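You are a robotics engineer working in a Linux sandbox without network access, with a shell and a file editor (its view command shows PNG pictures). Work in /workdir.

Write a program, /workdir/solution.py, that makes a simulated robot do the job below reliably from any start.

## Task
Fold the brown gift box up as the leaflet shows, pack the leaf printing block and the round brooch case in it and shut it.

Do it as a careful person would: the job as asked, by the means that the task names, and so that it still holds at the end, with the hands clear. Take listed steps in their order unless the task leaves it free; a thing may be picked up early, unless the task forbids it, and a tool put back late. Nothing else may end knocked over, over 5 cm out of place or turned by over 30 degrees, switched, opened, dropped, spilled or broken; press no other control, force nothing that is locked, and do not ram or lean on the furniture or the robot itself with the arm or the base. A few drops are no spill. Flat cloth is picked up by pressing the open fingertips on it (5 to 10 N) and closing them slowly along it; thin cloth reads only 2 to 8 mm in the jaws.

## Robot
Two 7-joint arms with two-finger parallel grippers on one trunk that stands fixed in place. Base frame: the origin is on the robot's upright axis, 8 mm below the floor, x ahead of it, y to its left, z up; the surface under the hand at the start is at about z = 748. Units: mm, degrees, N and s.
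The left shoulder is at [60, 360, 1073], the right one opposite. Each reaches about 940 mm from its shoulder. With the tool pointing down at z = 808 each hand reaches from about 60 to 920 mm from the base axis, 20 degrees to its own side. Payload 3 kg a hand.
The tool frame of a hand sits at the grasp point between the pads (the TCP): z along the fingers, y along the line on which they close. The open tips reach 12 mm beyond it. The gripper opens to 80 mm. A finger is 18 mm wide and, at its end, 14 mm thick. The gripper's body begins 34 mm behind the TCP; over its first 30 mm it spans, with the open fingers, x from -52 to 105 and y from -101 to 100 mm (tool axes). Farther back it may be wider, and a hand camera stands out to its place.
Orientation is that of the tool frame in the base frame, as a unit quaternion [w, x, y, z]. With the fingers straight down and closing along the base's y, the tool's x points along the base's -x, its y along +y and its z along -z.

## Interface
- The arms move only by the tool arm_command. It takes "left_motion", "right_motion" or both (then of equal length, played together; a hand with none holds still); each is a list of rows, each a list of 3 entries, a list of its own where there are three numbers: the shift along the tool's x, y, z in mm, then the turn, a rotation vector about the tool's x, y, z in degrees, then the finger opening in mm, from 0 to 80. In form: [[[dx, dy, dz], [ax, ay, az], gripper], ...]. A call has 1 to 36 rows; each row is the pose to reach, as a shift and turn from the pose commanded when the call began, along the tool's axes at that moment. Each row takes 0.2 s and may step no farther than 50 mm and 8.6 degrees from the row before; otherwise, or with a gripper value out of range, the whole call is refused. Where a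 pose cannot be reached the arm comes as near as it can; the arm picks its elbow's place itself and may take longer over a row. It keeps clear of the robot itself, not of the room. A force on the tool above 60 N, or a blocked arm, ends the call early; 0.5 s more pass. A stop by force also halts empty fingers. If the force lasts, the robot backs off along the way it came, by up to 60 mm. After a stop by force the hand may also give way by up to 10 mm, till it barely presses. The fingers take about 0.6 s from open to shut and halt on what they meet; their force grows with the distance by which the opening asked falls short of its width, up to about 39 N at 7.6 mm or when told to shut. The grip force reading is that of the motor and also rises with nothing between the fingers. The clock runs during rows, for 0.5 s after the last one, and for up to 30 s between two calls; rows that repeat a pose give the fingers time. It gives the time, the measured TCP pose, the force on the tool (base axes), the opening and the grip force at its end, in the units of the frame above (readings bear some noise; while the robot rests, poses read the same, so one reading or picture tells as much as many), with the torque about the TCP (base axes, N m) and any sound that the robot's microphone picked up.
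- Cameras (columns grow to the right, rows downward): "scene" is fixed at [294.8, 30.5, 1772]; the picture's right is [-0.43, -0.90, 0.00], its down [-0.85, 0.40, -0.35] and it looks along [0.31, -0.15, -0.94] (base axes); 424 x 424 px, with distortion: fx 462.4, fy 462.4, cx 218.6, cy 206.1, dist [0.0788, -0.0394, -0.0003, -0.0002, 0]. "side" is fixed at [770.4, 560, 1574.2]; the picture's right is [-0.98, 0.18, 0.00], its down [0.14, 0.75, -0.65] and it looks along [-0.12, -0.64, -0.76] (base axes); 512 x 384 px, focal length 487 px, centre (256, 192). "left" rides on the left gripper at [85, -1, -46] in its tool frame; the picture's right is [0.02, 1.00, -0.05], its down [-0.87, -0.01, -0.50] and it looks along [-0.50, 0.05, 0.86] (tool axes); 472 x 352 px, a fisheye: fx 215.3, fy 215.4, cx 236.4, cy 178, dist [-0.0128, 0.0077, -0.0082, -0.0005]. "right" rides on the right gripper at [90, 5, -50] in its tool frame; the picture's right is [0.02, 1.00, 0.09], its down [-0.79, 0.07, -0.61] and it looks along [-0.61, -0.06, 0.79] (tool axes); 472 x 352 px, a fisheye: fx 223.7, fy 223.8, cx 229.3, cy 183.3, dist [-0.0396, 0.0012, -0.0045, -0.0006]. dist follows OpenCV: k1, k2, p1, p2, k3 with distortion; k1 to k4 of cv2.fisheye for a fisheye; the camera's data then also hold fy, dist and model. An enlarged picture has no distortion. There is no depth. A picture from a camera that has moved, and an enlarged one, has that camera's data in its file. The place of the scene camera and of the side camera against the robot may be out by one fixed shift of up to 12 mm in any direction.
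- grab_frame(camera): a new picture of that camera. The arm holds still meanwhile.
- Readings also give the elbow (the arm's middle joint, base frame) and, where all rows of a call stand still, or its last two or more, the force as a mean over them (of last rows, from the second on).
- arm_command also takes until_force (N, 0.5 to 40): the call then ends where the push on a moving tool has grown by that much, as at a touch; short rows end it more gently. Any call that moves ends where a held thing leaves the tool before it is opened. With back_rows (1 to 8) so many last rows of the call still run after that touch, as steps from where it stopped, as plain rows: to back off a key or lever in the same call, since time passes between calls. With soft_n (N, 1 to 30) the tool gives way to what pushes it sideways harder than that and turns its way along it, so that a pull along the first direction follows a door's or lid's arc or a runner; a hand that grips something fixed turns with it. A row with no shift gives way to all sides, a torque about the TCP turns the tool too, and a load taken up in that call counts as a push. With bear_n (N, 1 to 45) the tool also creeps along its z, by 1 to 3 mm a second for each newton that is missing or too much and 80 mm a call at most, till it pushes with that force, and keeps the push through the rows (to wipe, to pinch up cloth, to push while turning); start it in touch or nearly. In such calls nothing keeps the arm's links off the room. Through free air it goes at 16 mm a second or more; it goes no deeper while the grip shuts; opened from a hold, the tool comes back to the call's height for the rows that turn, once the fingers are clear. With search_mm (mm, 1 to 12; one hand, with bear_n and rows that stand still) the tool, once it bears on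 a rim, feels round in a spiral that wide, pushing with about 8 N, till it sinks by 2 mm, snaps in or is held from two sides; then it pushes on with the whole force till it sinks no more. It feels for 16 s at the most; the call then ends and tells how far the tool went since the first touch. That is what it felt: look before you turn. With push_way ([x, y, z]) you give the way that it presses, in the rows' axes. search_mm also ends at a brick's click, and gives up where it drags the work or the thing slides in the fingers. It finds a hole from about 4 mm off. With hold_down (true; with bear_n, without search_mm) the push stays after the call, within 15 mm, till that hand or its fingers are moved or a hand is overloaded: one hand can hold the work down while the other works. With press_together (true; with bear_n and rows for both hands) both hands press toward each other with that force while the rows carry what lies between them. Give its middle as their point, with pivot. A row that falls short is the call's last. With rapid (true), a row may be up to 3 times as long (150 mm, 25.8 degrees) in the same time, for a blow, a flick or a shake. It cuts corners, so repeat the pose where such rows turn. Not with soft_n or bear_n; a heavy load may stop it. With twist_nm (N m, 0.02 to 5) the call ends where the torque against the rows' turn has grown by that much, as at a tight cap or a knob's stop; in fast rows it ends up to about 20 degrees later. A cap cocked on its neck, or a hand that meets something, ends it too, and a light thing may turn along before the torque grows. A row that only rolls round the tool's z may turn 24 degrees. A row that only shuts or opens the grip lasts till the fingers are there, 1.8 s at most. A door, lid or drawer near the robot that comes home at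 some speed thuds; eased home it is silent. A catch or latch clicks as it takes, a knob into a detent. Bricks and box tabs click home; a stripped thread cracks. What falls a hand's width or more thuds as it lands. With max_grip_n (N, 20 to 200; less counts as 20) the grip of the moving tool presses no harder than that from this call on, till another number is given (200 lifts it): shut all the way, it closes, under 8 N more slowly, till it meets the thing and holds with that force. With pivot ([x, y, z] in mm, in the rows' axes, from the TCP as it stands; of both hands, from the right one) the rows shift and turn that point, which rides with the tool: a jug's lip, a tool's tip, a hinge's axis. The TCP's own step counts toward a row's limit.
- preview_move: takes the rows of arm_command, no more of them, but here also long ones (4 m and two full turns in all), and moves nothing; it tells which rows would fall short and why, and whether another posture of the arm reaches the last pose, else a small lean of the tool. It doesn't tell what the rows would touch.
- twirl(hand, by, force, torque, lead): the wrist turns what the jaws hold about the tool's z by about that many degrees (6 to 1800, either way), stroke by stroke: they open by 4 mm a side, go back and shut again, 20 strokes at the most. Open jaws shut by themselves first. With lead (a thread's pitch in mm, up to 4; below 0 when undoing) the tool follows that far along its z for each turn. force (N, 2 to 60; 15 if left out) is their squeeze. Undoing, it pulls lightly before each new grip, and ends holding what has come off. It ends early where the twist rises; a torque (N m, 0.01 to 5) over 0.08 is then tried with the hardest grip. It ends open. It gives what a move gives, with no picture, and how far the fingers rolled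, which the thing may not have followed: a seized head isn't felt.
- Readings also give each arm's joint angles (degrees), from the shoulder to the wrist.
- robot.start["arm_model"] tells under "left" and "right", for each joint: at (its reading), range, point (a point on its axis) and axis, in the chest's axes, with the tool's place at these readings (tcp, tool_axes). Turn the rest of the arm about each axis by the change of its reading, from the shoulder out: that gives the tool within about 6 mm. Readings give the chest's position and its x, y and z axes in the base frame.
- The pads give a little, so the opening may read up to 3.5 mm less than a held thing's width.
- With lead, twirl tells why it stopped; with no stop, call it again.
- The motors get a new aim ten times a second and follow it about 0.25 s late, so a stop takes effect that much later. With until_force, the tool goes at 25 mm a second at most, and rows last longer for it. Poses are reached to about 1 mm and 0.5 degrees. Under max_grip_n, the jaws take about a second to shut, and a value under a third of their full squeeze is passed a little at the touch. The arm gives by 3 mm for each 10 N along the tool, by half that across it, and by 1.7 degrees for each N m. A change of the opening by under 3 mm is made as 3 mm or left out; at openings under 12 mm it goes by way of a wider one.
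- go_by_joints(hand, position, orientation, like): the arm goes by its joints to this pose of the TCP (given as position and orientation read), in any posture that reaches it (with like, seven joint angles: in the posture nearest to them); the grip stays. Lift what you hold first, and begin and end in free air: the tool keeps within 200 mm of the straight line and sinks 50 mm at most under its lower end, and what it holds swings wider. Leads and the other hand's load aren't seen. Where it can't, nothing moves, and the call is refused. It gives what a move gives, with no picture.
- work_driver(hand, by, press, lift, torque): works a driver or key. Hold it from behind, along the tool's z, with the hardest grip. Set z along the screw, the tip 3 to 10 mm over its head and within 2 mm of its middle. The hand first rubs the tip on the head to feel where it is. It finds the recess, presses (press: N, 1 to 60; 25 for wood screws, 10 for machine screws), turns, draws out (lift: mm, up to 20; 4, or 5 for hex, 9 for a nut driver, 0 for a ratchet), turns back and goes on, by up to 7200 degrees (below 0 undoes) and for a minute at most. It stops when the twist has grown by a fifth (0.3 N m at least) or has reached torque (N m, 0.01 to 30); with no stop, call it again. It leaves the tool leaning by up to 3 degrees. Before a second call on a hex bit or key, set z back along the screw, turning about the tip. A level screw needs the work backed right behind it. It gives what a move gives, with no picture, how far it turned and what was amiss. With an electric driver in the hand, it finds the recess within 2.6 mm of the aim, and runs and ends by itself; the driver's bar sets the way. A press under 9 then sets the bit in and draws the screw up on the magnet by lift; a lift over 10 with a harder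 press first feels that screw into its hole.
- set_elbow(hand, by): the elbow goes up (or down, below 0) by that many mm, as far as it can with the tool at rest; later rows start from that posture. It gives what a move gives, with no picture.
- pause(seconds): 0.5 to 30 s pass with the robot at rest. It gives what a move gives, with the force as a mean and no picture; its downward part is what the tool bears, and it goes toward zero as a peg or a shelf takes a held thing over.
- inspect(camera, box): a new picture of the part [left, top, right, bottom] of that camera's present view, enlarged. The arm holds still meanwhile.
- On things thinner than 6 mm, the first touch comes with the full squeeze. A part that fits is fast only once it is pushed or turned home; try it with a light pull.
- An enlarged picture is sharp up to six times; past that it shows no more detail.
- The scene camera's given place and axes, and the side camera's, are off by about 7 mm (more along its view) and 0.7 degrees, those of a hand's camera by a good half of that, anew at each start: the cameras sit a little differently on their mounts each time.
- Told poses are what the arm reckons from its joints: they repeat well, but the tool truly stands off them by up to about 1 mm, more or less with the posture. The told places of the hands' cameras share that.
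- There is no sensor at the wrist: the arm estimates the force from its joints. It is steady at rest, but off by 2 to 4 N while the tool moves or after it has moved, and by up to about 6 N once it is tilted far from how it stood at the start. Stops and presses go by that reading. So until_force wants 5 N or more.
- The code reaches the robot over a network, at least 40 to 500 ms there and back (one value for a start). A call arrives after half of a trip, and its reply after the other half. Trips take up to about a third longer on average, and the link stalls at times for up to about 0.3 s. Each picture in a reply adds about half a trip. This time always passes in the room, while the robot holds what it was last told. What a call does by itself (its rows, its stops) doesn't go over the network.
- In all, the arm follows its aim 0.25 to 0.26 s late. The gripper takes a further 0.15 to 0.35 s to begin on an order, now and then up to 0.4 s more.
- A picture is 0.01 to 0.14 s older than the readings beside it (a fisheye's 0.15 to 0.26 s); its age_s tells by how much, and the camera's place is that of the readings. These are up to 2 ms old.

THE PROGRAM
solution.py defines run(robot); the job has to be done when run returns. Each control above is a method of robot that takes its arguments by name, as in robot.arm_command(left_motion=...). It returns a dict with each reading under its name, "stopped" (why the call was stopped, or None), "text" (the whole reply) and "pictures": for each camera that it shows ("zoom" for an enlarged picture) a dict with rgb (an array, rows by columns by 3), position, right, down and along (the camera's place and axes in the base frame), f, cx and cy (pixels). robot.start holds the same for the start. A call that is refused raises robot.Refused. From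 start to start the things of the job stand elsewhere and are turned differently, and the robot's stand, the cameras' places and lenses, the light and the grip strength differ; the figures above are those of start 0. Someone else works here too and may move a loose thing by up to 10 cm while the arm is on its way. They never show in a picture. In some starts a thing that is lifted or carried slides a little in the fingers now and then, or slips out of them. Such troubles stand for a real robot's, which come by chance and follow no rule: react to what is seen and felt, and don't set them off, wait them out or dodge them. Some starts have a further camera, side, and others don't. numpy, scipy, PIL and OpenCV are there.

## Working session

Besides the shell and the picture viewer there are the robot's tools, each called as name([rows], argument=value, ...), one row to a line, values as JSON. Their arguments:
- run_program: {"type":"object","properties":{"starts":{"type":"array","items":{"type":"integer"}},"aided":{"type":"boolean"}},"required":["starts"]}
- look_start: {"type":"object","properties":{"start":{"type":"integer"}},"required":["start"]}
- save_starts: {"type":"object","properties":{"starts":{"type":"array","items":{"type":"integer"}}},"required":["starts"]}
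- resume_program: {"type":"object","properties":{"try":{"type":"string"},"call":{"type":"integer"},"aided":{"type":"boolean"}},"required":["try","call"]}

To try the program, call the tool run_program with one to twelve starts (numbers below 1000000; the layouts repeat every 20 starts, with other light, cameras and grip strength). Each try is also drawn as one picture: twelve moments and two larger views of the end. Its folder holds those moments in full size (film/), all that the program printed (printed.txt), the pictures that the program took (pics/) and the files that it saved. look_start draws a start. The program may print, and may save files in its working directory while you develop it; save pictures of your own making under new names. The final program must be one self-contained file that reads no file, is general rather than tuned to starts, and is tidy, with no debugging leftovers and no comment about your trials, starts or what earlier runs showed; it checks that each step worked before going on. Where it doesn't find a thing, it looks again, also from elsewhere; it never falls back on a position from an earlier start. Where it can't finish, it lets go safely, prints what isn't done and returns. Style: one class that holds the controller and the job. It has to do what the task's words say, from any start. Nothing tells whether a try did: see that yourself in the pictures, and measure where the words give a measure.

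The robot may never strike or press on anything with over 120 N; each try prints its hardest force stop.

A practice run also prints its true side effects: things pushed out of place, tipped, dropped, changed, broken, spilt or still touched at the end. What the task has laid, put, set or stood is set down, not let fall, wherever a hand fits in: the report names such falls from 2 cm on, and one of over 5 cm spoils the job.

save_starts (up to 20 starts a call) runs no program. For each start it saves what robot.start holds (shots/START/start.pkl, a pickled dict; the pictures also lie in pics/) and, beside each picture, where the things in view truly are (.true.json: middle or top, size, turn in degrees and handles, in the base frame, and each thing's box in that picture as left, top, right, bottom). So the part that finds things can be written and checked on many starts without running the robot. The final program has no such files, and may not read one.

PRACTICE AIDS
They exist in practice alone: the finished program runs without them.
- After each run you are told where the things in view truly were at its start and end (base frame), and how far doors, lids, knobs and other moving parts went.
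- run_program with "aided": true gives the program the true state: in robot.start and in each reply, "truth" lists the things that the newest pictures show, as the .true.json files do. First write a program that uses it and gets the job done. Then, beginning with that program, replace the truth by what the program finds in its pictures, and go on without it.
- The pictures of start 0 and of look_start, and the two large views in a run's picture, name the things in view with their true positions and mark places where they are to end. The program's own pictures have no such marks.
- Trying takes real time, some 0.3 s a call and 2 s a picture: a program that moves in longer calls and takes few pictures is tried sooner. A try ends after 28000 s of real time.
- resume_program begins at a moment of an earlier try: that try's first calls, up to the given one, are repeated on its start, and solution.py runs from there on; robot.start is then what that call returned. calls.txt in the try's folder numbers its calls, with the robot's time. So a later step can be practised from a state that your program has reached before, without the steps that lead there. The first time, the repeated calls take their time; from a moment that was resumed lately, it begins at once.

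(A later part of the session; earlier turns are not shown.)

```bash
cd /workdir && cat dev/src/a_head.py dev/src/b_move.py
```

```text
"""Fold a mailer-style gift box from its flat blank, pack two things in it and shut it.

Places are given in the box frame: its origin lies on the table under the middle of the box's floor,
y points to the front wall, z up. Lengths are in mm, angles in degrees; places on the table's map are x + iy.
"""
import itertools
import re

import cv2
import numpy as np
from scipy import ndimage
from scipy.optimize import least_squares
from scipy.spatial.transform import Rotation

X, Y, Z = np.eye(3)
DOWN = np.diag([-1., 1., -1.])
HANDS = {'left': 1, 'right': -1}    # the sign of y on each hand's own side
TIP = 12.3                          # from the TCP to the fingertips
BROWN = .10                         # warmth from which a pixel counts as card or wood
SET_TIME = 14                       # seconds that a fold is held, so that the crease takes it
KEPT = .59                          # the share of such a fold that the card keeps
PINCHED = 68                        # the angle at which an end panel is taken between the fingers
SIDES, WINGS = ([(kind, 1), (kind, -1)] for kind in ('side', 'wing'))

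# How far a panel's crease is from the middle and how wide the panel is; for walls also the y to lift at and to push at.
ENDS = {'inner': (134, 52), 'flap': (283.7, 41)}
WALLS = {'side': (76.5, 49.5, -10, 30), 'wing': (72, 41.2, -220, -240)}
SHOULDER = {'left': 60 + 360j, 'right': 60 - 360j}
HAND_BALLS = [(0, y, -62, 40) for y in (-70, -25, 25, 70)] + [(80, 0, -62, 34), (0, 0, -125, 52), (0, 0, -195, 62)]

# For each of the goods: its place in the tray, the hand's roll and opening for it, and how it is told in a picture.
GOODS = {'block': {'place': 5 + 18j, 'roll': 0, 'opening': 61, 'channels': (1, 0, 0), 'likeness': .55},
         'case': {'place': -13 - 42j, 'roll': -90, 'opening': 70, 'channels': (2.5, -1.5, 0), 'likeness': .66}}

# What a stage needs around the box: half the outline of the zone that the hands sweep, a place that must be
# on the table, the left wrist's farthest place and the wrists' places nearest to the right shoulder.
TRAY_STAGE = ((232j, 75 + 225j, 145 + 150j, 166 + 75j, 166 - 60j, 145 - 150j, 125 - 265j, 65 - 335j, -335j),
              -138 - 45j, 60 + 42j, (-100 - 95j, -95 + 90j))
LID_STAGE = ((130j, 110 + 125j, 120, 125 - 140j, 156 - 200j, 156 - 290j, 110 - 400j, 110 - 520j, -520j),
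             -125 - 230j, -85j, (-89 - 285j,))


def vec(*parts):
    return np.array(parts, float)


def sin(angle):
    return np.sin(np.radians(angle))


def cos(angle):
    return np.cos(np.radians(angle))


def heading(way):
    return np.degrees(np.arctan2(way[1], way[0]))


def wrap(angle):
    return (angle + 180) % 360 - 180


def unit(v):
    return v / (np.linalg.norm(v, axis=-1, keepdims=True) + 1e-9)


def rot(axis, angle=1.):
    return Rotation.from_rotvec(np.asarray(axis, float) * angle, degrees=True).as_matrix()


def turn_between(first, second):
    return Rotation.from_matrix(first.T @ second).as_rotvec(degrees=True)


def tool(yaw=0., lean_x=0., lean_y=0.):
    """Fingers down, rolled by yaw, with the wrist leaning toward +x and +y."""
    return rot(Y, lean_x) @ rot(X, -lean_y) @ rot(Z, yaw) @ DOWN


def placed(pose, points):
    """Box-frame points in the base frame, for a box at pose = (x, y, z, yaw)."""
    return np.asarray(points, float) @ rot(Z, pose[3]).T + pose[:3]


def flat(points):
    return points[..., 0] + 1j * points[..., 1]


def lifted(place, z):
    return vec(place.real, place.imag, z)


def outside(places, half_length, half_width):
    """About how far places are outside a rectangle round the origin."""
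    return np.maximum(abs(places.real) - half_length, abs(places.imag) - half_width)


def blank_panels():
    """The blank's pattern: for each panel its parent, a point on its crease, the crease's axis and its outline."""
    def whole(*half):
        return list(half) + [(-x, y) for x, y in half[::-1]]

    def mirrored(sx, sy, *points):
        return [(sx * x, sy * y) for x, y in points]

    panels = {
        'floor': (None, (0, 0), X, whole((76.5, -81.5), (76.5, 81.5))),
        'front': ('floor', (0, 81.5), X, whole((78, 81.5), (78, 130.5))),
        'top': ('front', (0, 130.5), X, whole((74, 130.5), (74, 137.5))),
        'inner': ('top', (0, 137.5), X, whole((74, 137.5), (71.3, 186))),
        'back': ('floor', (0, -81.5), -X, whole((75.5, -81.5), (75.5, -130.5))),
        'lid': ('back', (0, -130.5), -X, whole((73, -130.5), (73, -283.7))),
        'flap': ('lid', (0, -283.7), -X, whole((67.5, -283.7), (55.8, -324.2))),
    }
    for s in (1, -1):
        panels['tab', s] = ('inner', (0, 186), X, mirrored(s, 1, (24, 186), (59, 186), (58, 188.8), (25, 188.8)))
        panels['side', s] = ('floor', (s * 76.5, 0), -s * Y,
                             mirrored(s, 1, (76.5, -78.3), (126, -78.3), (126, 78.3), (76.5, 78.3)))
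        panels['wing', s] = ('lid', (s * 72, 0), -s * Y, mirrored(
            s, -1, (113.2, 181.5), (113.2, 261.2), (72, 277.4), (72, 134.5), (85, 140.3), (97, 152.7)))
        for e, end in ((1, 139.5), (-1, 134.4)):
            panels['ear', s, e] = (('side', s), (0, e * 78.3), e * X, mirrored(
                s, e, (79, 78.3), (124.2, 78.3), (124.2, end - 21), (114.3, end), (79, end)))
    return panels


PANELS = blank_panels()


def shape(folds):
    """Each panel's corners (at mid thickness) and normal in the box frame, with the creases bent as in folds."""
    frames = {None: (np.eye(3), vec(0, 0, 1.5))}
    panels = {}
    for name, (parent, crease, axis, outline) in PANELS.items():
        turn, shift = frames[parent]
        if folds.get(name):
            bent = turn @ rot(axis, folds[name])
            turn, shift = bent, shift + (turn - bent) @ vec(*crease, 0)
        frames[name] = turn, shift
        panels[name] = np.array(outline) @ turn[:, :2].T + shift, turn[:, 2]
    return panels


def good_face(name):
    """How bright the top of one of the goods is, in cells of 2 mm, and how much each cell counts."""
    x, y = np.mgrid[-52:53:2, -52:53:2]
    if name == 'block':
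        leaf = (abs(x + 1) < 27) & (abs(y) < np.minimum(2.5 + (x + 28) / 4, 12.5))
        layers = ((abs(x) < 38.5) & (abs(y) < 23.5)) - 1.1 * leaf, (abs(x) < 44) & (abs(y) < 29)
    else:
        radius = np.hypot(x, y)
        layers = (radius > 27) + .5 * (abs(radius - 14) < 2.5), radius < 33
    return cv2.GaussianBlur(np.dstack(layers).astype('f4'), (0, 0), 1.3)


def steady_pushes():
    """Arcs along which the flat blank follows two fingertips that push on one of its edges.

    Each is (the place on the edge, the way into the card, the opening, the blank's shifts, its turns).
    """
    middle, gyration = -62j, 150
    edges = [(-324.2j, 1j, 70), (188.8j, -1j, 70)]
    edges += [(s * x + 1j * y, -s, opening) for s in (1, -1) for x, y, opening in ((125, -55, 80), (125, 55, 80), (113.2, -221, 40))]
    for (place, way, opening), slant, offset in itertools.product(edges, (-.25, 0, .25), (-.33, .001, .33)):
        force = way * np.exp(1j * slant)
        bend = (np.conj(place + 1j * way * offset * opening - middle) * force).imag / gyration ** 2
        for length in (12, 25, 45, 70, 100, 140, 190):
            turns = np.exp(1j * bend * np.linspace(0, length, 4))
            yield place, way, opening, middle * (1 - turns) + force * (turns - 1) / (1j * bend), turns


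class OutOfReach(RuntimeError):
    pass


class GiftBoxJob:
    def __init__(self, robot):
        self.robot = robot
        self.reading = robot.start
        self.aim = {hand: (*self.measured(hand), min(80., robot.start[hand + '_width'])) for hand in HANDS}
        self.lens = {hand: self.study_lens(hand) for hand in HANDS}
        self.mount_error = {hand: np.zeros(6) for hand in HANDS}
        self.white = {}
        self.box = vec(0, 0, 740, 0)    # x, y, table height, yaw
        self.folds = {}
        self.clicks = 0
        self.elbows = dict.fromkeys(HANDS, 0)
        self.pinning = set()            # the hands that hold the card down

    # ---------------------------------------------------------------- moving

    def measured(self, hand):
        w, x, y, z = self.reading[hand + '_orientation']
        return vec(*self.reading[hand + '_position']), Rotation.from_quat([x, y, z, w]).as_matrix()

    def force(self, hand):
        """The force on a hand in the box's axes."""
        return vec(*self.reading[hand + '_wrist_force']) @ rot(Z, self.box[3])

    def spot(self, hand, part=(0, 0, TIP)):
        """Where a point of the hand is in the box frame."""
        position, turn = self.measured(hand)
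        return (position + turn @ part - self.box[:3]) @ rot(Z, self.box[3])

    def key(self, place, turn, opening, part=(0, 0, TIP)):
        """The hand pose that puts the tool-frame point `part` on a place in the box frame."""
        return placed(self.box, vec(*place) - turn @ part), rot(Z, self.box[3]) @ turn, opening

    def take(self, reply):
        self.reading = reply
        self.clicks += sum(line.count('click') for line in reply['text'].splitlines() if 'heard' in line)

    def wait(self, seconds):
        self.take(self.robot.pause(seconds=seconds))

    def rows(self, hand, keys, step=30., swing=6.):
        """Poses from the present aim through the keys, at most step mm and swing degrees apart."""
        position, turn, _ = self.aim[hand]
        rows = []
        for goal, goal_turn, opening in keys:
            change = turn_between(turn, goal_turn)
            count = int(np.ceil(max(1, np.linalg.norm(goal - position) / step, np.linalg.norm(change) / swing)))
            rows += [(position + (goal - position) * t, turn @ rot(change, t), opening)
                     for t in np.arange(1, count + 1) / count]
            position, turn = goal, goal_turn
        return rows

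    def play(self, paths, may_stop=False, **options):
        """Run rows for one hand or both. Returns why they stopped early, if that was allowed."""
        for _ in range(12):
            if not any(paths.values()):
                return None
            motions = {}
            for hand, rows in paths.items():
                position, turn, _ = self.aim[hand]
                motions[hand + '_motion'] = [
                    [((p - position) @ turn).round(3).tolist(), turn_between(turn, r).round(3).tolist(), float(opening)]
                    for p, r, opening in rows[:36]]
            self.take(self.robot.arm_command(**motions, **options))
            self.aim.update({hand: rows[:36][-1] for hand, rows in paths.items()})
            stopped, wanted = self.reading['stopped'], dict(self.aim)
            short = re.search(r'(left|right) hand out of reach.*?row (\d+).*short by ([\d.]+) mm', self.reading['text'])
            if stopped:
                self.aim = {hand: (*self.measured(hand), wanted[hand][2]) for hand in HANDS}
                if may_stop:
                    return stopped
                if 'held thing left' not in stopped:
                    raise RuntimeError(stopped)
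                # Card that slides between the fingers stops both arms: take up their aims again and go on.
                done = int(re.search(r'row (\d+)', stopped).group(1)) - 1
            elif short:
                self.aim.update({hand: (*self.measured(hand), wanted[hand][2]) for hand in paths})
                if float(short.group(3)) > 12:
                    raise OutOfReach(short.group(0))
                done = int(short.group(2))
            else:
                paths = {hand: rows[36:] for hand, rows in paths.items()}
                continue
            length = len(next(iter(paths.values())))
            paths = {hand: paths.get(hand, [wanted[hand]] * length)[done:] for hand in (HANDS if stopped else paths)}
            paths = {hand: self.rows(hand, rows[:1], 40, 8) + rows[1:] for hand, rows in paths.items()}
            length = max(map(len, paths.values()))
            paths = {hand: rows[:1] * (length - len(rows)) + rows for hand, rows in paths.items()}
        raise OutOfReach('an arm does not get on')

    def move(self, hand, keys, step=30., swing=6., **options):
        return self.play({hand: self.rows(hand, keys, step, swing)}, **options)

    def touch(self, hand, key, force=6):
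        """Go slowly toward a pose till the hand meets something; tells whether it did."""
        return bool(self.move(hand, [key], 4, may_stop=True, until_force=force))

    def shifted(self, hand, shift):
        """The present aim, moved along the box's axes."""
        position, turn, opening = self.aim[hand]
        return position + rot(Z, self.box[3]) @ shift, turn, opening

    def grip(self, hand, opening, **options):
        self.move(hand, [(*self.aim[hand][:2], opening)] * 3, **options)

    @staticmethod
    def easy_roll(hand, position):
        """The roll at which the wrist's last joint is in the middle of its range."""
        return np.angle(flat(position) - SHOULDER[hand], True) - 45 * HANDS[hand]

    def eased(self, hand, key):
        """A pose, leant about its TCP as far as it takes to keep the wrist from crowding the shoulder."""
        position, turn, opening = key
        wrist = position - 210 * turn[:, 2]
        out = flat(wrist) - SHOULDER[hand]
        lack = 72 + np.sqrt(max(0, 200 ** 2 - (wrist[2] - self.box[2] - 337) ** 2)) - abs(out)
        return position, rot(unit(vec(-out.imag, out.real, 0)), np.degrees(max(lack, 0) / 200)) @ turn, opening

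    def route(self, hand, key, height=110.):
        """Rows that rise, cross over and come down on a pose, rolling the way that the wrist allows."""
        def raised(pose):
            position, turn, _ = pose
            lean = unit(np.cross(-Z, turn[:, 2])) * np.degrees(np.arccos(min(1, -turn[2, 2])))
            middle = self.easy_roll(hand, position)
            roll = middle + wrap(heading((rot(lean).T @ turn @ DOWN)[:, 0]) - middle)
            rise = max(0, self.box[2] + height - position[2])
            return vec(*position + rise * vec(*-turn[:2, 2], 1), *lean, roll)

        start, goal = raised(self.aim[hand]), raised(key)
        count = int(np.ceil(max(1, np.linalg.norm((goal - start)[:3]) / 36, np.linalg.norm((goal - start)[3:]) / 8)))
        keys = [(start[:3], *self.aim[hand][1:])]
        for t in np.arange(1, count + 1) / count:
            # Changing height at the high end keeps the hand under the other arm's wrist.
            early = t * (1 - t) * np.clip((start[2] - goal[2]) / 100, -.8, .8)
            at = start + (goal - start) * (t + early * vec(-1, -1, 1, 1, 1, 1, 0))
            keys.append((at[:3], rot(at[3:6]) @ tool(at[6]), key[2]))
        keys += [(key[0] + (goal[:3] - key[0]) * share, *key[1:]) for share in (.6, .35, .18, .06, 0)]
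        rows = self.rows(hand, keys, 45, 8.5)
        return self.rows(hand, [self.eased(hand, row) for row in rows], 46, 8.55)

    def travel(self, hand, key, height=110.):
        if hand in self.pinning:
            self.pinning.remove(hand)
            self.move(hand, [self.shifted(hand, 22 * Z)], 6)
            position, turn, opening = self.aim[hand]
            self.move(hand, [(position - 70 * turn[:, 2], turn, opening)])
        try:
            self.play({hand: self.route(hand, key, height)})
        except OutOfReach:
            self.take_posture(hand, self.parked(hand), 0)
            self.swing_elbow(hand, self.elbows[hand])
            self.play({hand: self.route(hand, key, height)})

    def arm_chain(self, hand, joints):
        """For these joint angles, a point on each joint's axis followed by the TCP, and the tool's orientation."""
        model = self.robot.start['arm_model'][hand]
        turn, shift, points = np.eye(3), vec(*self.robot.start['chest position']), []
        for point, axis, change in zip(model['point'], model['axis'], np.subtract(joints, model['at'])):
            points.append(turn @ point + shift)
            turn = turn @ rot(axis, change)
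            shift = points[-1] - turn @ point
        return points + [turn @ model['tcp'] + shift], turn @ np.transpose(model['tool_axes'])

    def elbow_swing(self, hand, joints):
        """By how many degrees these joint angles swing the elbow outward from straight up."""
        points, _ = self.arm_chain(hand, joints)
        along, upper = unit(points[5] - points[0]), points[3] - points[0]
        aside = unit(np.cross(Z, along))
        return HANDS[hand] * heading((upper @ np.cross(along, aside), upper @ aside))

    def take_posture(self, hand, key, swing):
        """Go by the joints to a pose, with the elbow swung outward by that angle."""
        def misses(joints):
            points, reached = self.arm_chain(hand, joints)
            return np.r_[points[7] - position, 3 * turn_between(reached, turn),
                         self.elbow_swing(hand, joints) - swing, (joints - near) / 50]

        position, turn, _ = key
        near = vec(*self.reading[hand + '_joint angles'])
        if swing == 0:
            out = flat(position - 210 * turn[:, 2]) - SHOULDER[hand]
            roll = wrap(heading(-turn[:, 0]) - self.easy_roll(hand, position))
            near = vec(-HANDS[hand] * np.angle(out, True), (abs(out) - 500) / 5.5, 0, 130, 0, 50, HANDS[hand] * roll - 45)
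        elif abs(near[1]) < 8:
            # With the upper arm upright, the shoulder could turn either way: this way leaves its joints more room.
            near[:3] = near[0] + near[2] - 90, 14, 90
        self.take(self.robot.go_by_joints(hand=hand, position=position.tolist(), like=least_squares(misses, near).x.tolist(),
                                          orientation=np.roll(Rotation.from_matrix(turn).as_quat(), 1).tolist()))
        if self.reading['stopped']:
            self.aim = {each: (*self.measured(each), self.aim[each][2]) for each in HANDS}
            raise RuntimeError(self.reading['stopped'])
        self.aim[hand] = position, turn, self.aim[hand][2]

    def swing_elbow(self, hand, wanted=0):
        """Bring the elbow, which drifts as the hand moves about, to an angle. Swung out, the forearms clear each other."""
        joints = self.reading[hand + '_joint angles']
        now, twisted = self.elbow_swing(hand, joints), wanted == 0 and abs(joints[2]) > 60
        for swing in np.linspace(wanted, now, int(max(abs(wanted - now) / 15 + .75, twisted)), endpoint=False)[::-1]:
            self.take_posture(hand, self.aim[hand], swing)

    def travel_both(self, keys, height=110.):
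        paths = {hand: self.route(hand, key, height) for hand, key in keys.items()}
        length = max(map(len, paths.values()))
        self.play({hand: rows + rows[-1:] * (length - len(rows)) for hand, rows in paths.items()})

    def parked(self, hand):
        return self.lookout(hand, (30, 400 * HANDS[hand], 340), -90 * HANDS[hand], 0, 530)

    def park(self, hand, swing=0):
        """Take a hand aside, and set the swing of the elbow for the work to come."""
        self.travel(hand, self.parked(hand))
        self.elbows[hand] = swing
        self.swing_elbow(hand)
        self.swing_elbow(hand, swing)
```

```bash
cd /workdir && cat dev/src/e_fold.py
```

```text
    # ---------------------------------------------------------------- folding

    def hold(self, hand, y, lean=15, opening=80, height=110):
        """Pin the card to the table at y with two fingertips, the wrist leaning to the hand's own side."""
        own = HANDS[hand]

        def at(z):
            return self.key((0, y, z), tool(-90 * own, 0, lean * own), opening, (9, 0, TIP))

        self.travel(hand, self.key((0, y + 25 * own, 115), tool(-90 * own, 0, 8 * own), opening), height)
        self.swing_elbow(hand, 38)
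        self.travel(hand, at(8))
        self.pinning.add(hand)
        z = -6
        for _ in range(3):
            self.move(hand, [at(z)], 4)
            if self.force(hand)[2] > 30:
                break
            z -= min((34 - self.force(hand)[2]) / 2.4, 7)

    def hold_wall(self, lean):
        """Pin the tray down by the top of its front wall."""
        def at(z):
            return self.key((0, 83, z), tool(-90, 0, lean), 50, (1, 0, TIP))

        self.travel('left', self.key((0, 110, 130), tool(-90), 50))
        self.swing_elbow('left', 45)
        self.travel('left', at(57))
        self.pinning.add('left')
        self.move('left', [at(41)], 4)

    def lag(self, hand, way):
        """How far a hand stays behind its aim along a way (base axes); this grows with what it pushes against."""
        return (self.aim[hand][0] - self.measured(hand)[0]) @ unit(way)

    def lift_edge(self, hand, name, effort):
        """Get a panel off the table: push on its cut edge with a finger and lead it up."""
        def pad(out, z):
            if name in ENDS:
                return self.key((0, way * (crease + out), z), tool(), 0, (0, -14 * way, TIP))
            return self.key((way * (crease + out), y, z), tool(90, 2.5 * way, -22), 80, (9, -40 * way, TIP))

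        def at(angle, push, dz=0.):
            return pad((width - push) * cos(angle) + .9 * sin(angle), 1.5 + (width - push) * sin(angle) - .9 * cos(angle) + dz)

        # A fingertip that slides away from the robot digs in, so it may hardly bear on the table.
        if name in ENDS:
            way, (crease, width), bearing, push = HANDS[hand], ENDS[name], .7, 7 + effort
        else:
            way, (crease, width, y, _), bearing, push = name[1], WALLS[name[0]], 1.2 + .9 * name[1], 9.5 + effort
        self.travel(hand, at(0, -5, 4))
        self.move(hand, [at(0, -5, -2.5)], 2.5)
        sink = self.lag(hand, -Z) - 2.5 - bearing
        self.move(hand, [at(0, -5, sink), at(0, -1, sink), at(0, 3, sink), at(1, .7 * push, sink)]
                  + [at(angle, push - angle / 40) for angle in range(4, 61, 4)], 3.5)
        self.move(hand, [pad(.64 * width + 6, .77 * width + 7), pad(.77 * width + 12, .64 * width + 11)], 8)
        self.folds[name] = 15

    def fold_wall(self, name, top, hand='right'):
        """Push a side or a wing over to the angle top and keep it there while its crease takes the set."""
        def at(angle, gap=0.):
            if angle > 90:
                out, z = (width - 10) * cos(angle), (width - 10) * sin(angle)
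            else:
                out, z = width * cos(angle) + gap - 2 * min(1, (90 - angle) / 30), max(6.4, width * sin(angle) - 10)
            place = side * (crease + out + 1.5 * sin(angle)), y, z + 1.5 - 1.5 * cos(angle)
            return self.eased(hand, self.key(place, tool(90, 0, -19), 76, (9, -38 * side, TIP)))

        side, (crease, width, _, y) = name[1], WALLS[name[0]]
        self.travel(hand, at(self.folds[name], 9))
        self.move(hand, [at(angle) for angle in np.linspace(self.folds[name], top, 18)])
        self.wait(SET_TIME + 4)
        self.move(hand, [at(angle) for angle in np.linspace(top, .45 * top, 7)])
        self.folds[name] = top * KEPT

    def lift_panels(self, hand, names, eye):
        """Lift panels till a look from above y = eye shows that they all stand off the table."""
        for effort in (0, 1.5, 3, 0, 4.5, -1.5, 3):
            for name in names:
                if self.folds.get(name, 0) < 13:
                    self.lift_edge(hand, name, effort)
                    self.locate(hand, eye, names)
            if all(self.folds[name] >= 13 for name in names):
                return
        raise RuntimeError('a panel does not come off the table')

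    def set_walls(self, names, eye, wanted):
        """Overfold both sides or both wings till they rest at about the wanted angle."""
        for name in names:
            for more in (0, 3, 5):
                self.fold_wall(name, wanted / KEPT + more)
                self.locate('right', eye, names)
                if self.folds[name] > wanted - 4.5:
                    break
            if self.folds[name] < wanted - 15:
                raise RuntimeError(f'a {name[0]} does not stay up')

    def fold_sides(self):
        self.hold('left', 62, 22)
        self.locate('right', -225)
        self.lift_panels('right', SIDES, -225)
        self.hold('left', 170, 9)
        self.locate('right', -210, SIDES)
        self.set_walls(SIDES, -210, 89.5)

    def turn_ear(self, hand, side):
        """Take an ear between the fingers and roll the hand about the ear's crease."""
        end = HANDS[hand]
        sense, crease, top = side * end, vec(side * 76.8, end * 78.3, 31), 90 / KEPT
        middle = self.easy_roll(hand, placed(self.box, crease)) - self.box[3]
        roll = min((-270, -90, 90, 270), key=lambda r: abs(r + sense * 78 - middle))

        def at(angle, opening, out=0.):
            place = crease + rot(Z, sense * angle) @ vec(0, end * 41, 0) + side * out * X
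            return self.key(place, tool(roll + sense * angle), opening)

        start = self.folds.get(('ear', side, end), 0)
        out = 1 + 35 * cos(self.folds['side', side])
        self.travel(hand, at(start, 40, out + 2))
        self.move(hand, [at(start, 14, out)] * 2 + [at(start, 0, out / 2)] * 4)
        self.move(hand, [at(angle, 0) for angle in np.linspace(start, top, 21)], swing=8.5)
        self.wait(6)
        self.move(hand, [at(angle, 0) for angle in np.linspace(top, 85, 10)], swing=8.5)
        self.grip(hand, 30)
        self.folds['ear', side, end] = 86

    def fold_ears(self, hand):
        ears = [('ear', side, HANDS[hand]) for side in (1, -1)]
        if hand == 'left':
            self.hold('right', -168)
            self.locate(hand, 210, SIDES)
        for _ in range(3):
            for ear in ears:
                if self.folds.get(ear, 0) < 50:
                    self.turn_ear(hand, ear[1])
            self.locate(hand, 210 * HANDS[hand], SIDES + ears)
            if all(self.folds[ear] >= 50 for ear in ears):
                return
        raise RuntimeError('an ear does not stay in')

    def pinch_end(self, hand, name):
        """Raise the last panel at the hand's end of the blank and take it between the fingers."""
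        def way(angle):
            return vec(0, end * cos(angle), sin(angle))

        def under(angle, along, opening, shift=(0, 0, 0)):
            place = vec(0, end * crease, 1.5) + along * way(angle) + 1.5 * way(angle - 90) + shift
            return self.key(place, tool(0, 0, end * angle * (90 / PINCHED - 1)), opening, (0, end * opening / 2, TIP))

        end, (crease, width) = HANDS[hand], ENDS[name]
        self.locate(hand, end * (crease + 115))
        self.lift_panels(hand, [name], end * (crease + 115))
        self.travel(hand, under(22, width, width + 8, (0, end * 9, -7)))
        self.move(hand, [under(angle, width, width + 8, -2 * end * Y - 10 * way(90 - angle / 3))
                         for angle in np.linspace(22, PINCHED, 12)])
        self.move(hand, [under(PINCHED, width - 19, 30, 13.5 * way(PINCHED - 90))], 4)
        self.grip(hand, 0)
        if self.reading[hand + '_width'] < 1:
            raise RuntimeError('the end of the blank is not between the fingers')

    def fold_front(self, hand='left'):
        """Pull the front wall up, then roll its top and the inner wall over the ears."""
        def pulled(wall):
            inner = PINCHED + wall * (1 - PINCHED / 90)
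            place = vec(0, 81.5, 1.5) + rot(X, wall) @ (52.5 * Y) + rot(X, inner) @ (33 * Y)
            return self.key(place, tool(0, 0, 90 - inner), 0)

        def outer_pad(y, z, lean, opening):
            return self.key((0, y, z), tool(0, 0, lean), opening, (0, max(opening, 10) / 2, TIP))

        self.hold('right', -115)
        self.pinch_end(hand, 'inner')
        self.move(hand, [pulled(wall) for wall in np.linspace(0, 90, 16)])
        self.wait(SET_TIME)
        self.move(hand, [pulled(wall) for wall in np.linspace(90, 55, 6)])
        self.grip(hand, 42)
        self.move(hand, [outer_pad(*k, 42) for k in ((180, 105, 20), (214, 85, 25), (204, 50, 30))], 15)
        self.move(hand, [outer_pad(*k, 42) for k in ((142, 50, 37), (113, 44, 40), (98, 41, 40), (85, 41, 40), (85, 41, 10))], 5, 3)
        self.move(hand, [outer_pad(*k) for k in ((85, 34, 0, 40), (85, 27, 0, 33), (84, 21, 0, 26))], 2.5, 3)
        self.move(hand, [outer_pad(84, 17, 0, 18)] * 3, 2)
        self.move(hand, [outer_pad(83, 16, 0, 0)] * 4, 2)
        if not 7 < self.reading[hand + '_width'] < 13 or self.spot(hand)[2] > 26:
            raise RuntimeError('the inner wall has not come down over the ears')
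        self.box[:3] = placed(self.box, (self.spot(hand)[1] - 78) * Y)

    def lock_front(self, hand='left'):
        """Drag the pinched inner wall down, then press on the wall's top with the palm till both tabs click home."""
        def inner_pad(y, z, lean, opening):
            return self.key((0, y, z), tool(0, 0, lean), opening, (0, -max(opening, 10) / 2, TIP))

        for more, opening in ((0, 16), (2, 13), (4, 16), (4, 11)):
            self.move(hand, [inner_pad(73, 15, 0, 0)] * 4 + [inner_pad(73, -more, 0, 0)], 2)
            self.move(hand, [inner_pad(73, 10, 0, 0)] + [inner_pad(73, 10, 0, opening)] * 3, 4)
            for y, z, lean in ((75, 4, -2), (76, -1, -4), (77, -5, -6), (78, -8, -8), (78, -10 - more, -10)):
                if self.force(hand)[2] < 40:
                    self.move(hand, [inner_pad(y, z, lean, opening)], 2)
            self.wait(5)
            self.move(hand, [inner_pad(73, 8, 0, opening)], 4)
            if self.clicks >= 2:
                break
        else:
            raise RuntimeError('the tabs do not click')
        self.move(hand, [inner_pad(63, 8, 0, 30)] * 3, 4)
        self.folds.update({name: 90 for name in ('front', 'top', 'inner', ('side', 1), ('side', -1), ('ear', 1, 1), ('ear', -1, 1))})

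    def carry_tray(self, hand='left'):
        """Pull the tray by its front wall to where both hands reach the lid."""
        goal = self.choose_spot(LID_STAGE)
        self.move(hand, [self.key((0, 78, 25), tool(), 30)])
        self.grip(hand, 4)
        self.park('right', 30)
        self.box = goal
        self.move(hand, [self.key((0, 78, 26), tool(), 4)], 15, 4)
        self.grip(hand, 40)
        self.locate('right', -340)

    def by_flap(self, wall, lid, flap):
        """The pose of the hand that pinches the flap, with back wall, lid and flap rising from the table at these angles."""
        links = ((49, wall), (153.2 + wall / 60, lid), (22, flap))
        place = vec(0, -81.5, 1.5) + sum(length * vec(0, -cos(angle), sin(angle)) for length, angle in links)
        return self.key(place, tool(0, 0, flap - 90), 0)

    def raise_back(self, hand='right'):
        """Pull the back wall upright by the lid's flap, then lay the lid down again to fold its wings."""
        self.hold('left', -140, 20, 70)
        self.pinch_end(hand, 'flap')
        self.hold_wall(25)
        way_up = [self.by_flap(wall, wall, PINCHED + wall * (1 - PINCHED / 90)) for wall in (1.5, 2.5, 4, *np.linspace(6, 90, 24))]
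        self.move(hand, way_up)
        self.move(hand, way_up[::-1])
        self.move('left', [self.key(vec(0, -81.5, 0) + rot(X, angle) @ vec(0, 166, 52), tool(-90, 0, 25), 80, (1, 0, TIP))
                           for angle in range(0, 34, 2)])
        self.hold('left', -140, 20, 70, 170)
        self.grip(hand, 70)
        self.folds['flap'] = 35
        self.locate(hand, -380, ['flap'])

    def fold_wings(self):
        self.lift_panels('right', WINGS, -400)
        self.hold('left', -140, 20, 42)
        self.locate('right', -400, WINGS)
        self.set_walls(WINGS, -400, 92)

    def fold_flap(self, hand='right'):
        """Fold the flap only so far that it will still spring against the front wall and keep the lid shut."""
        self.pinch_end(hand, 'flap')
        self.hold_wall(35)
        self.move(hand, [self.by_flap(1, 1, flap) for flap in np.linspace(PINCHED, 112, 10)])
        self.wait(SET_TIME)

    def stand_lid(self, hand='right'):
        """Pull the back wall up again and crease the lid's hinge, so that the lid stands open off the table."""
        self.move(hand, [self.by_flap(wall, wall, 112 + wall / 30) for wall in np.linspace(3, 88, 24)])
        self.wait(SET_TIME)
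        self.move(hand, [self.by_flap(wall, 88, 115) for wall in np.linspace(80, 35, 10)])
        self.wait(6)
        self.move(hand, [self.by_flap(45, 68, 120)], 10)
        self.grip(hand, 40)
        self.move(hand, [self.shifted(hand, (0, 25, 50))])
        self.folds.update(back=45, lid=22, flap=62)
        self.park(hand)

    def roll_lid(self):
        """Roll the lid down with the right hand, one finger backing the wall, while the left tucks the flap in."""
        def behind(y, z, lean):
            return self.key((0, y, z), tool(0, 0, -lean), 80, (0, -40, TIP))

        def in_front(y, z):
            return self.key((0, y, z), tool(-90, 0, 40), 50, (-9, 0, TIP))

        self.hold_wall(40)
        self.travel('right', behind(-390, 15, 20))
        self.move('right', [behind(*k) for k in ((-325, 15, 20), (-261, 15, 37), (-184, 15, 54), (-120, 28, 58), (-83, 41, 58))], 8, 4)
        self.move('right', [behind(-83, 41, 28)], 4, 2)
        self.pinning.clear()
        self.move('left', [in_front(105, 66), in_front(105, 82)], 8)
        self.move('left', [in_front(85, 82), in_front(64, 78)], 3)
        steps = np.r_[np.linspace((64, 78, 28), (67, 67, 22), 6)[1:], np.linspace((67, 67, 22), (71, 67, 14), 6)]
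        self.play({'left': [in_front(y, z) for y, z, _ in steps], 'right': [behind(-83, 41, lean) for _, _, lean in steps]})
        self.move('left', [in_front(100, 70)], 6)
        self.move('right', [behind(-83, 41, 7)], 4, 1)
        self.wait(10)
        self.move('right', [self.shifted('right', (0, -10, 60))], 10)
        self.folds = {name: 90 for name in PANELS if name[0] != 'tab' and name != 'floor'}

    def shut_lid(self):
        for _ in range(3):
            self.roll_lid()
            self.park('right')
            self.wait(5)
            self.locate('left', 130, ['back', 'lid'], 330)
            if self.folds['back'] + self.folds['lid'] > 172:
                return self.park('left')
        raise RuntimeError('the lid does not stay shut')
```

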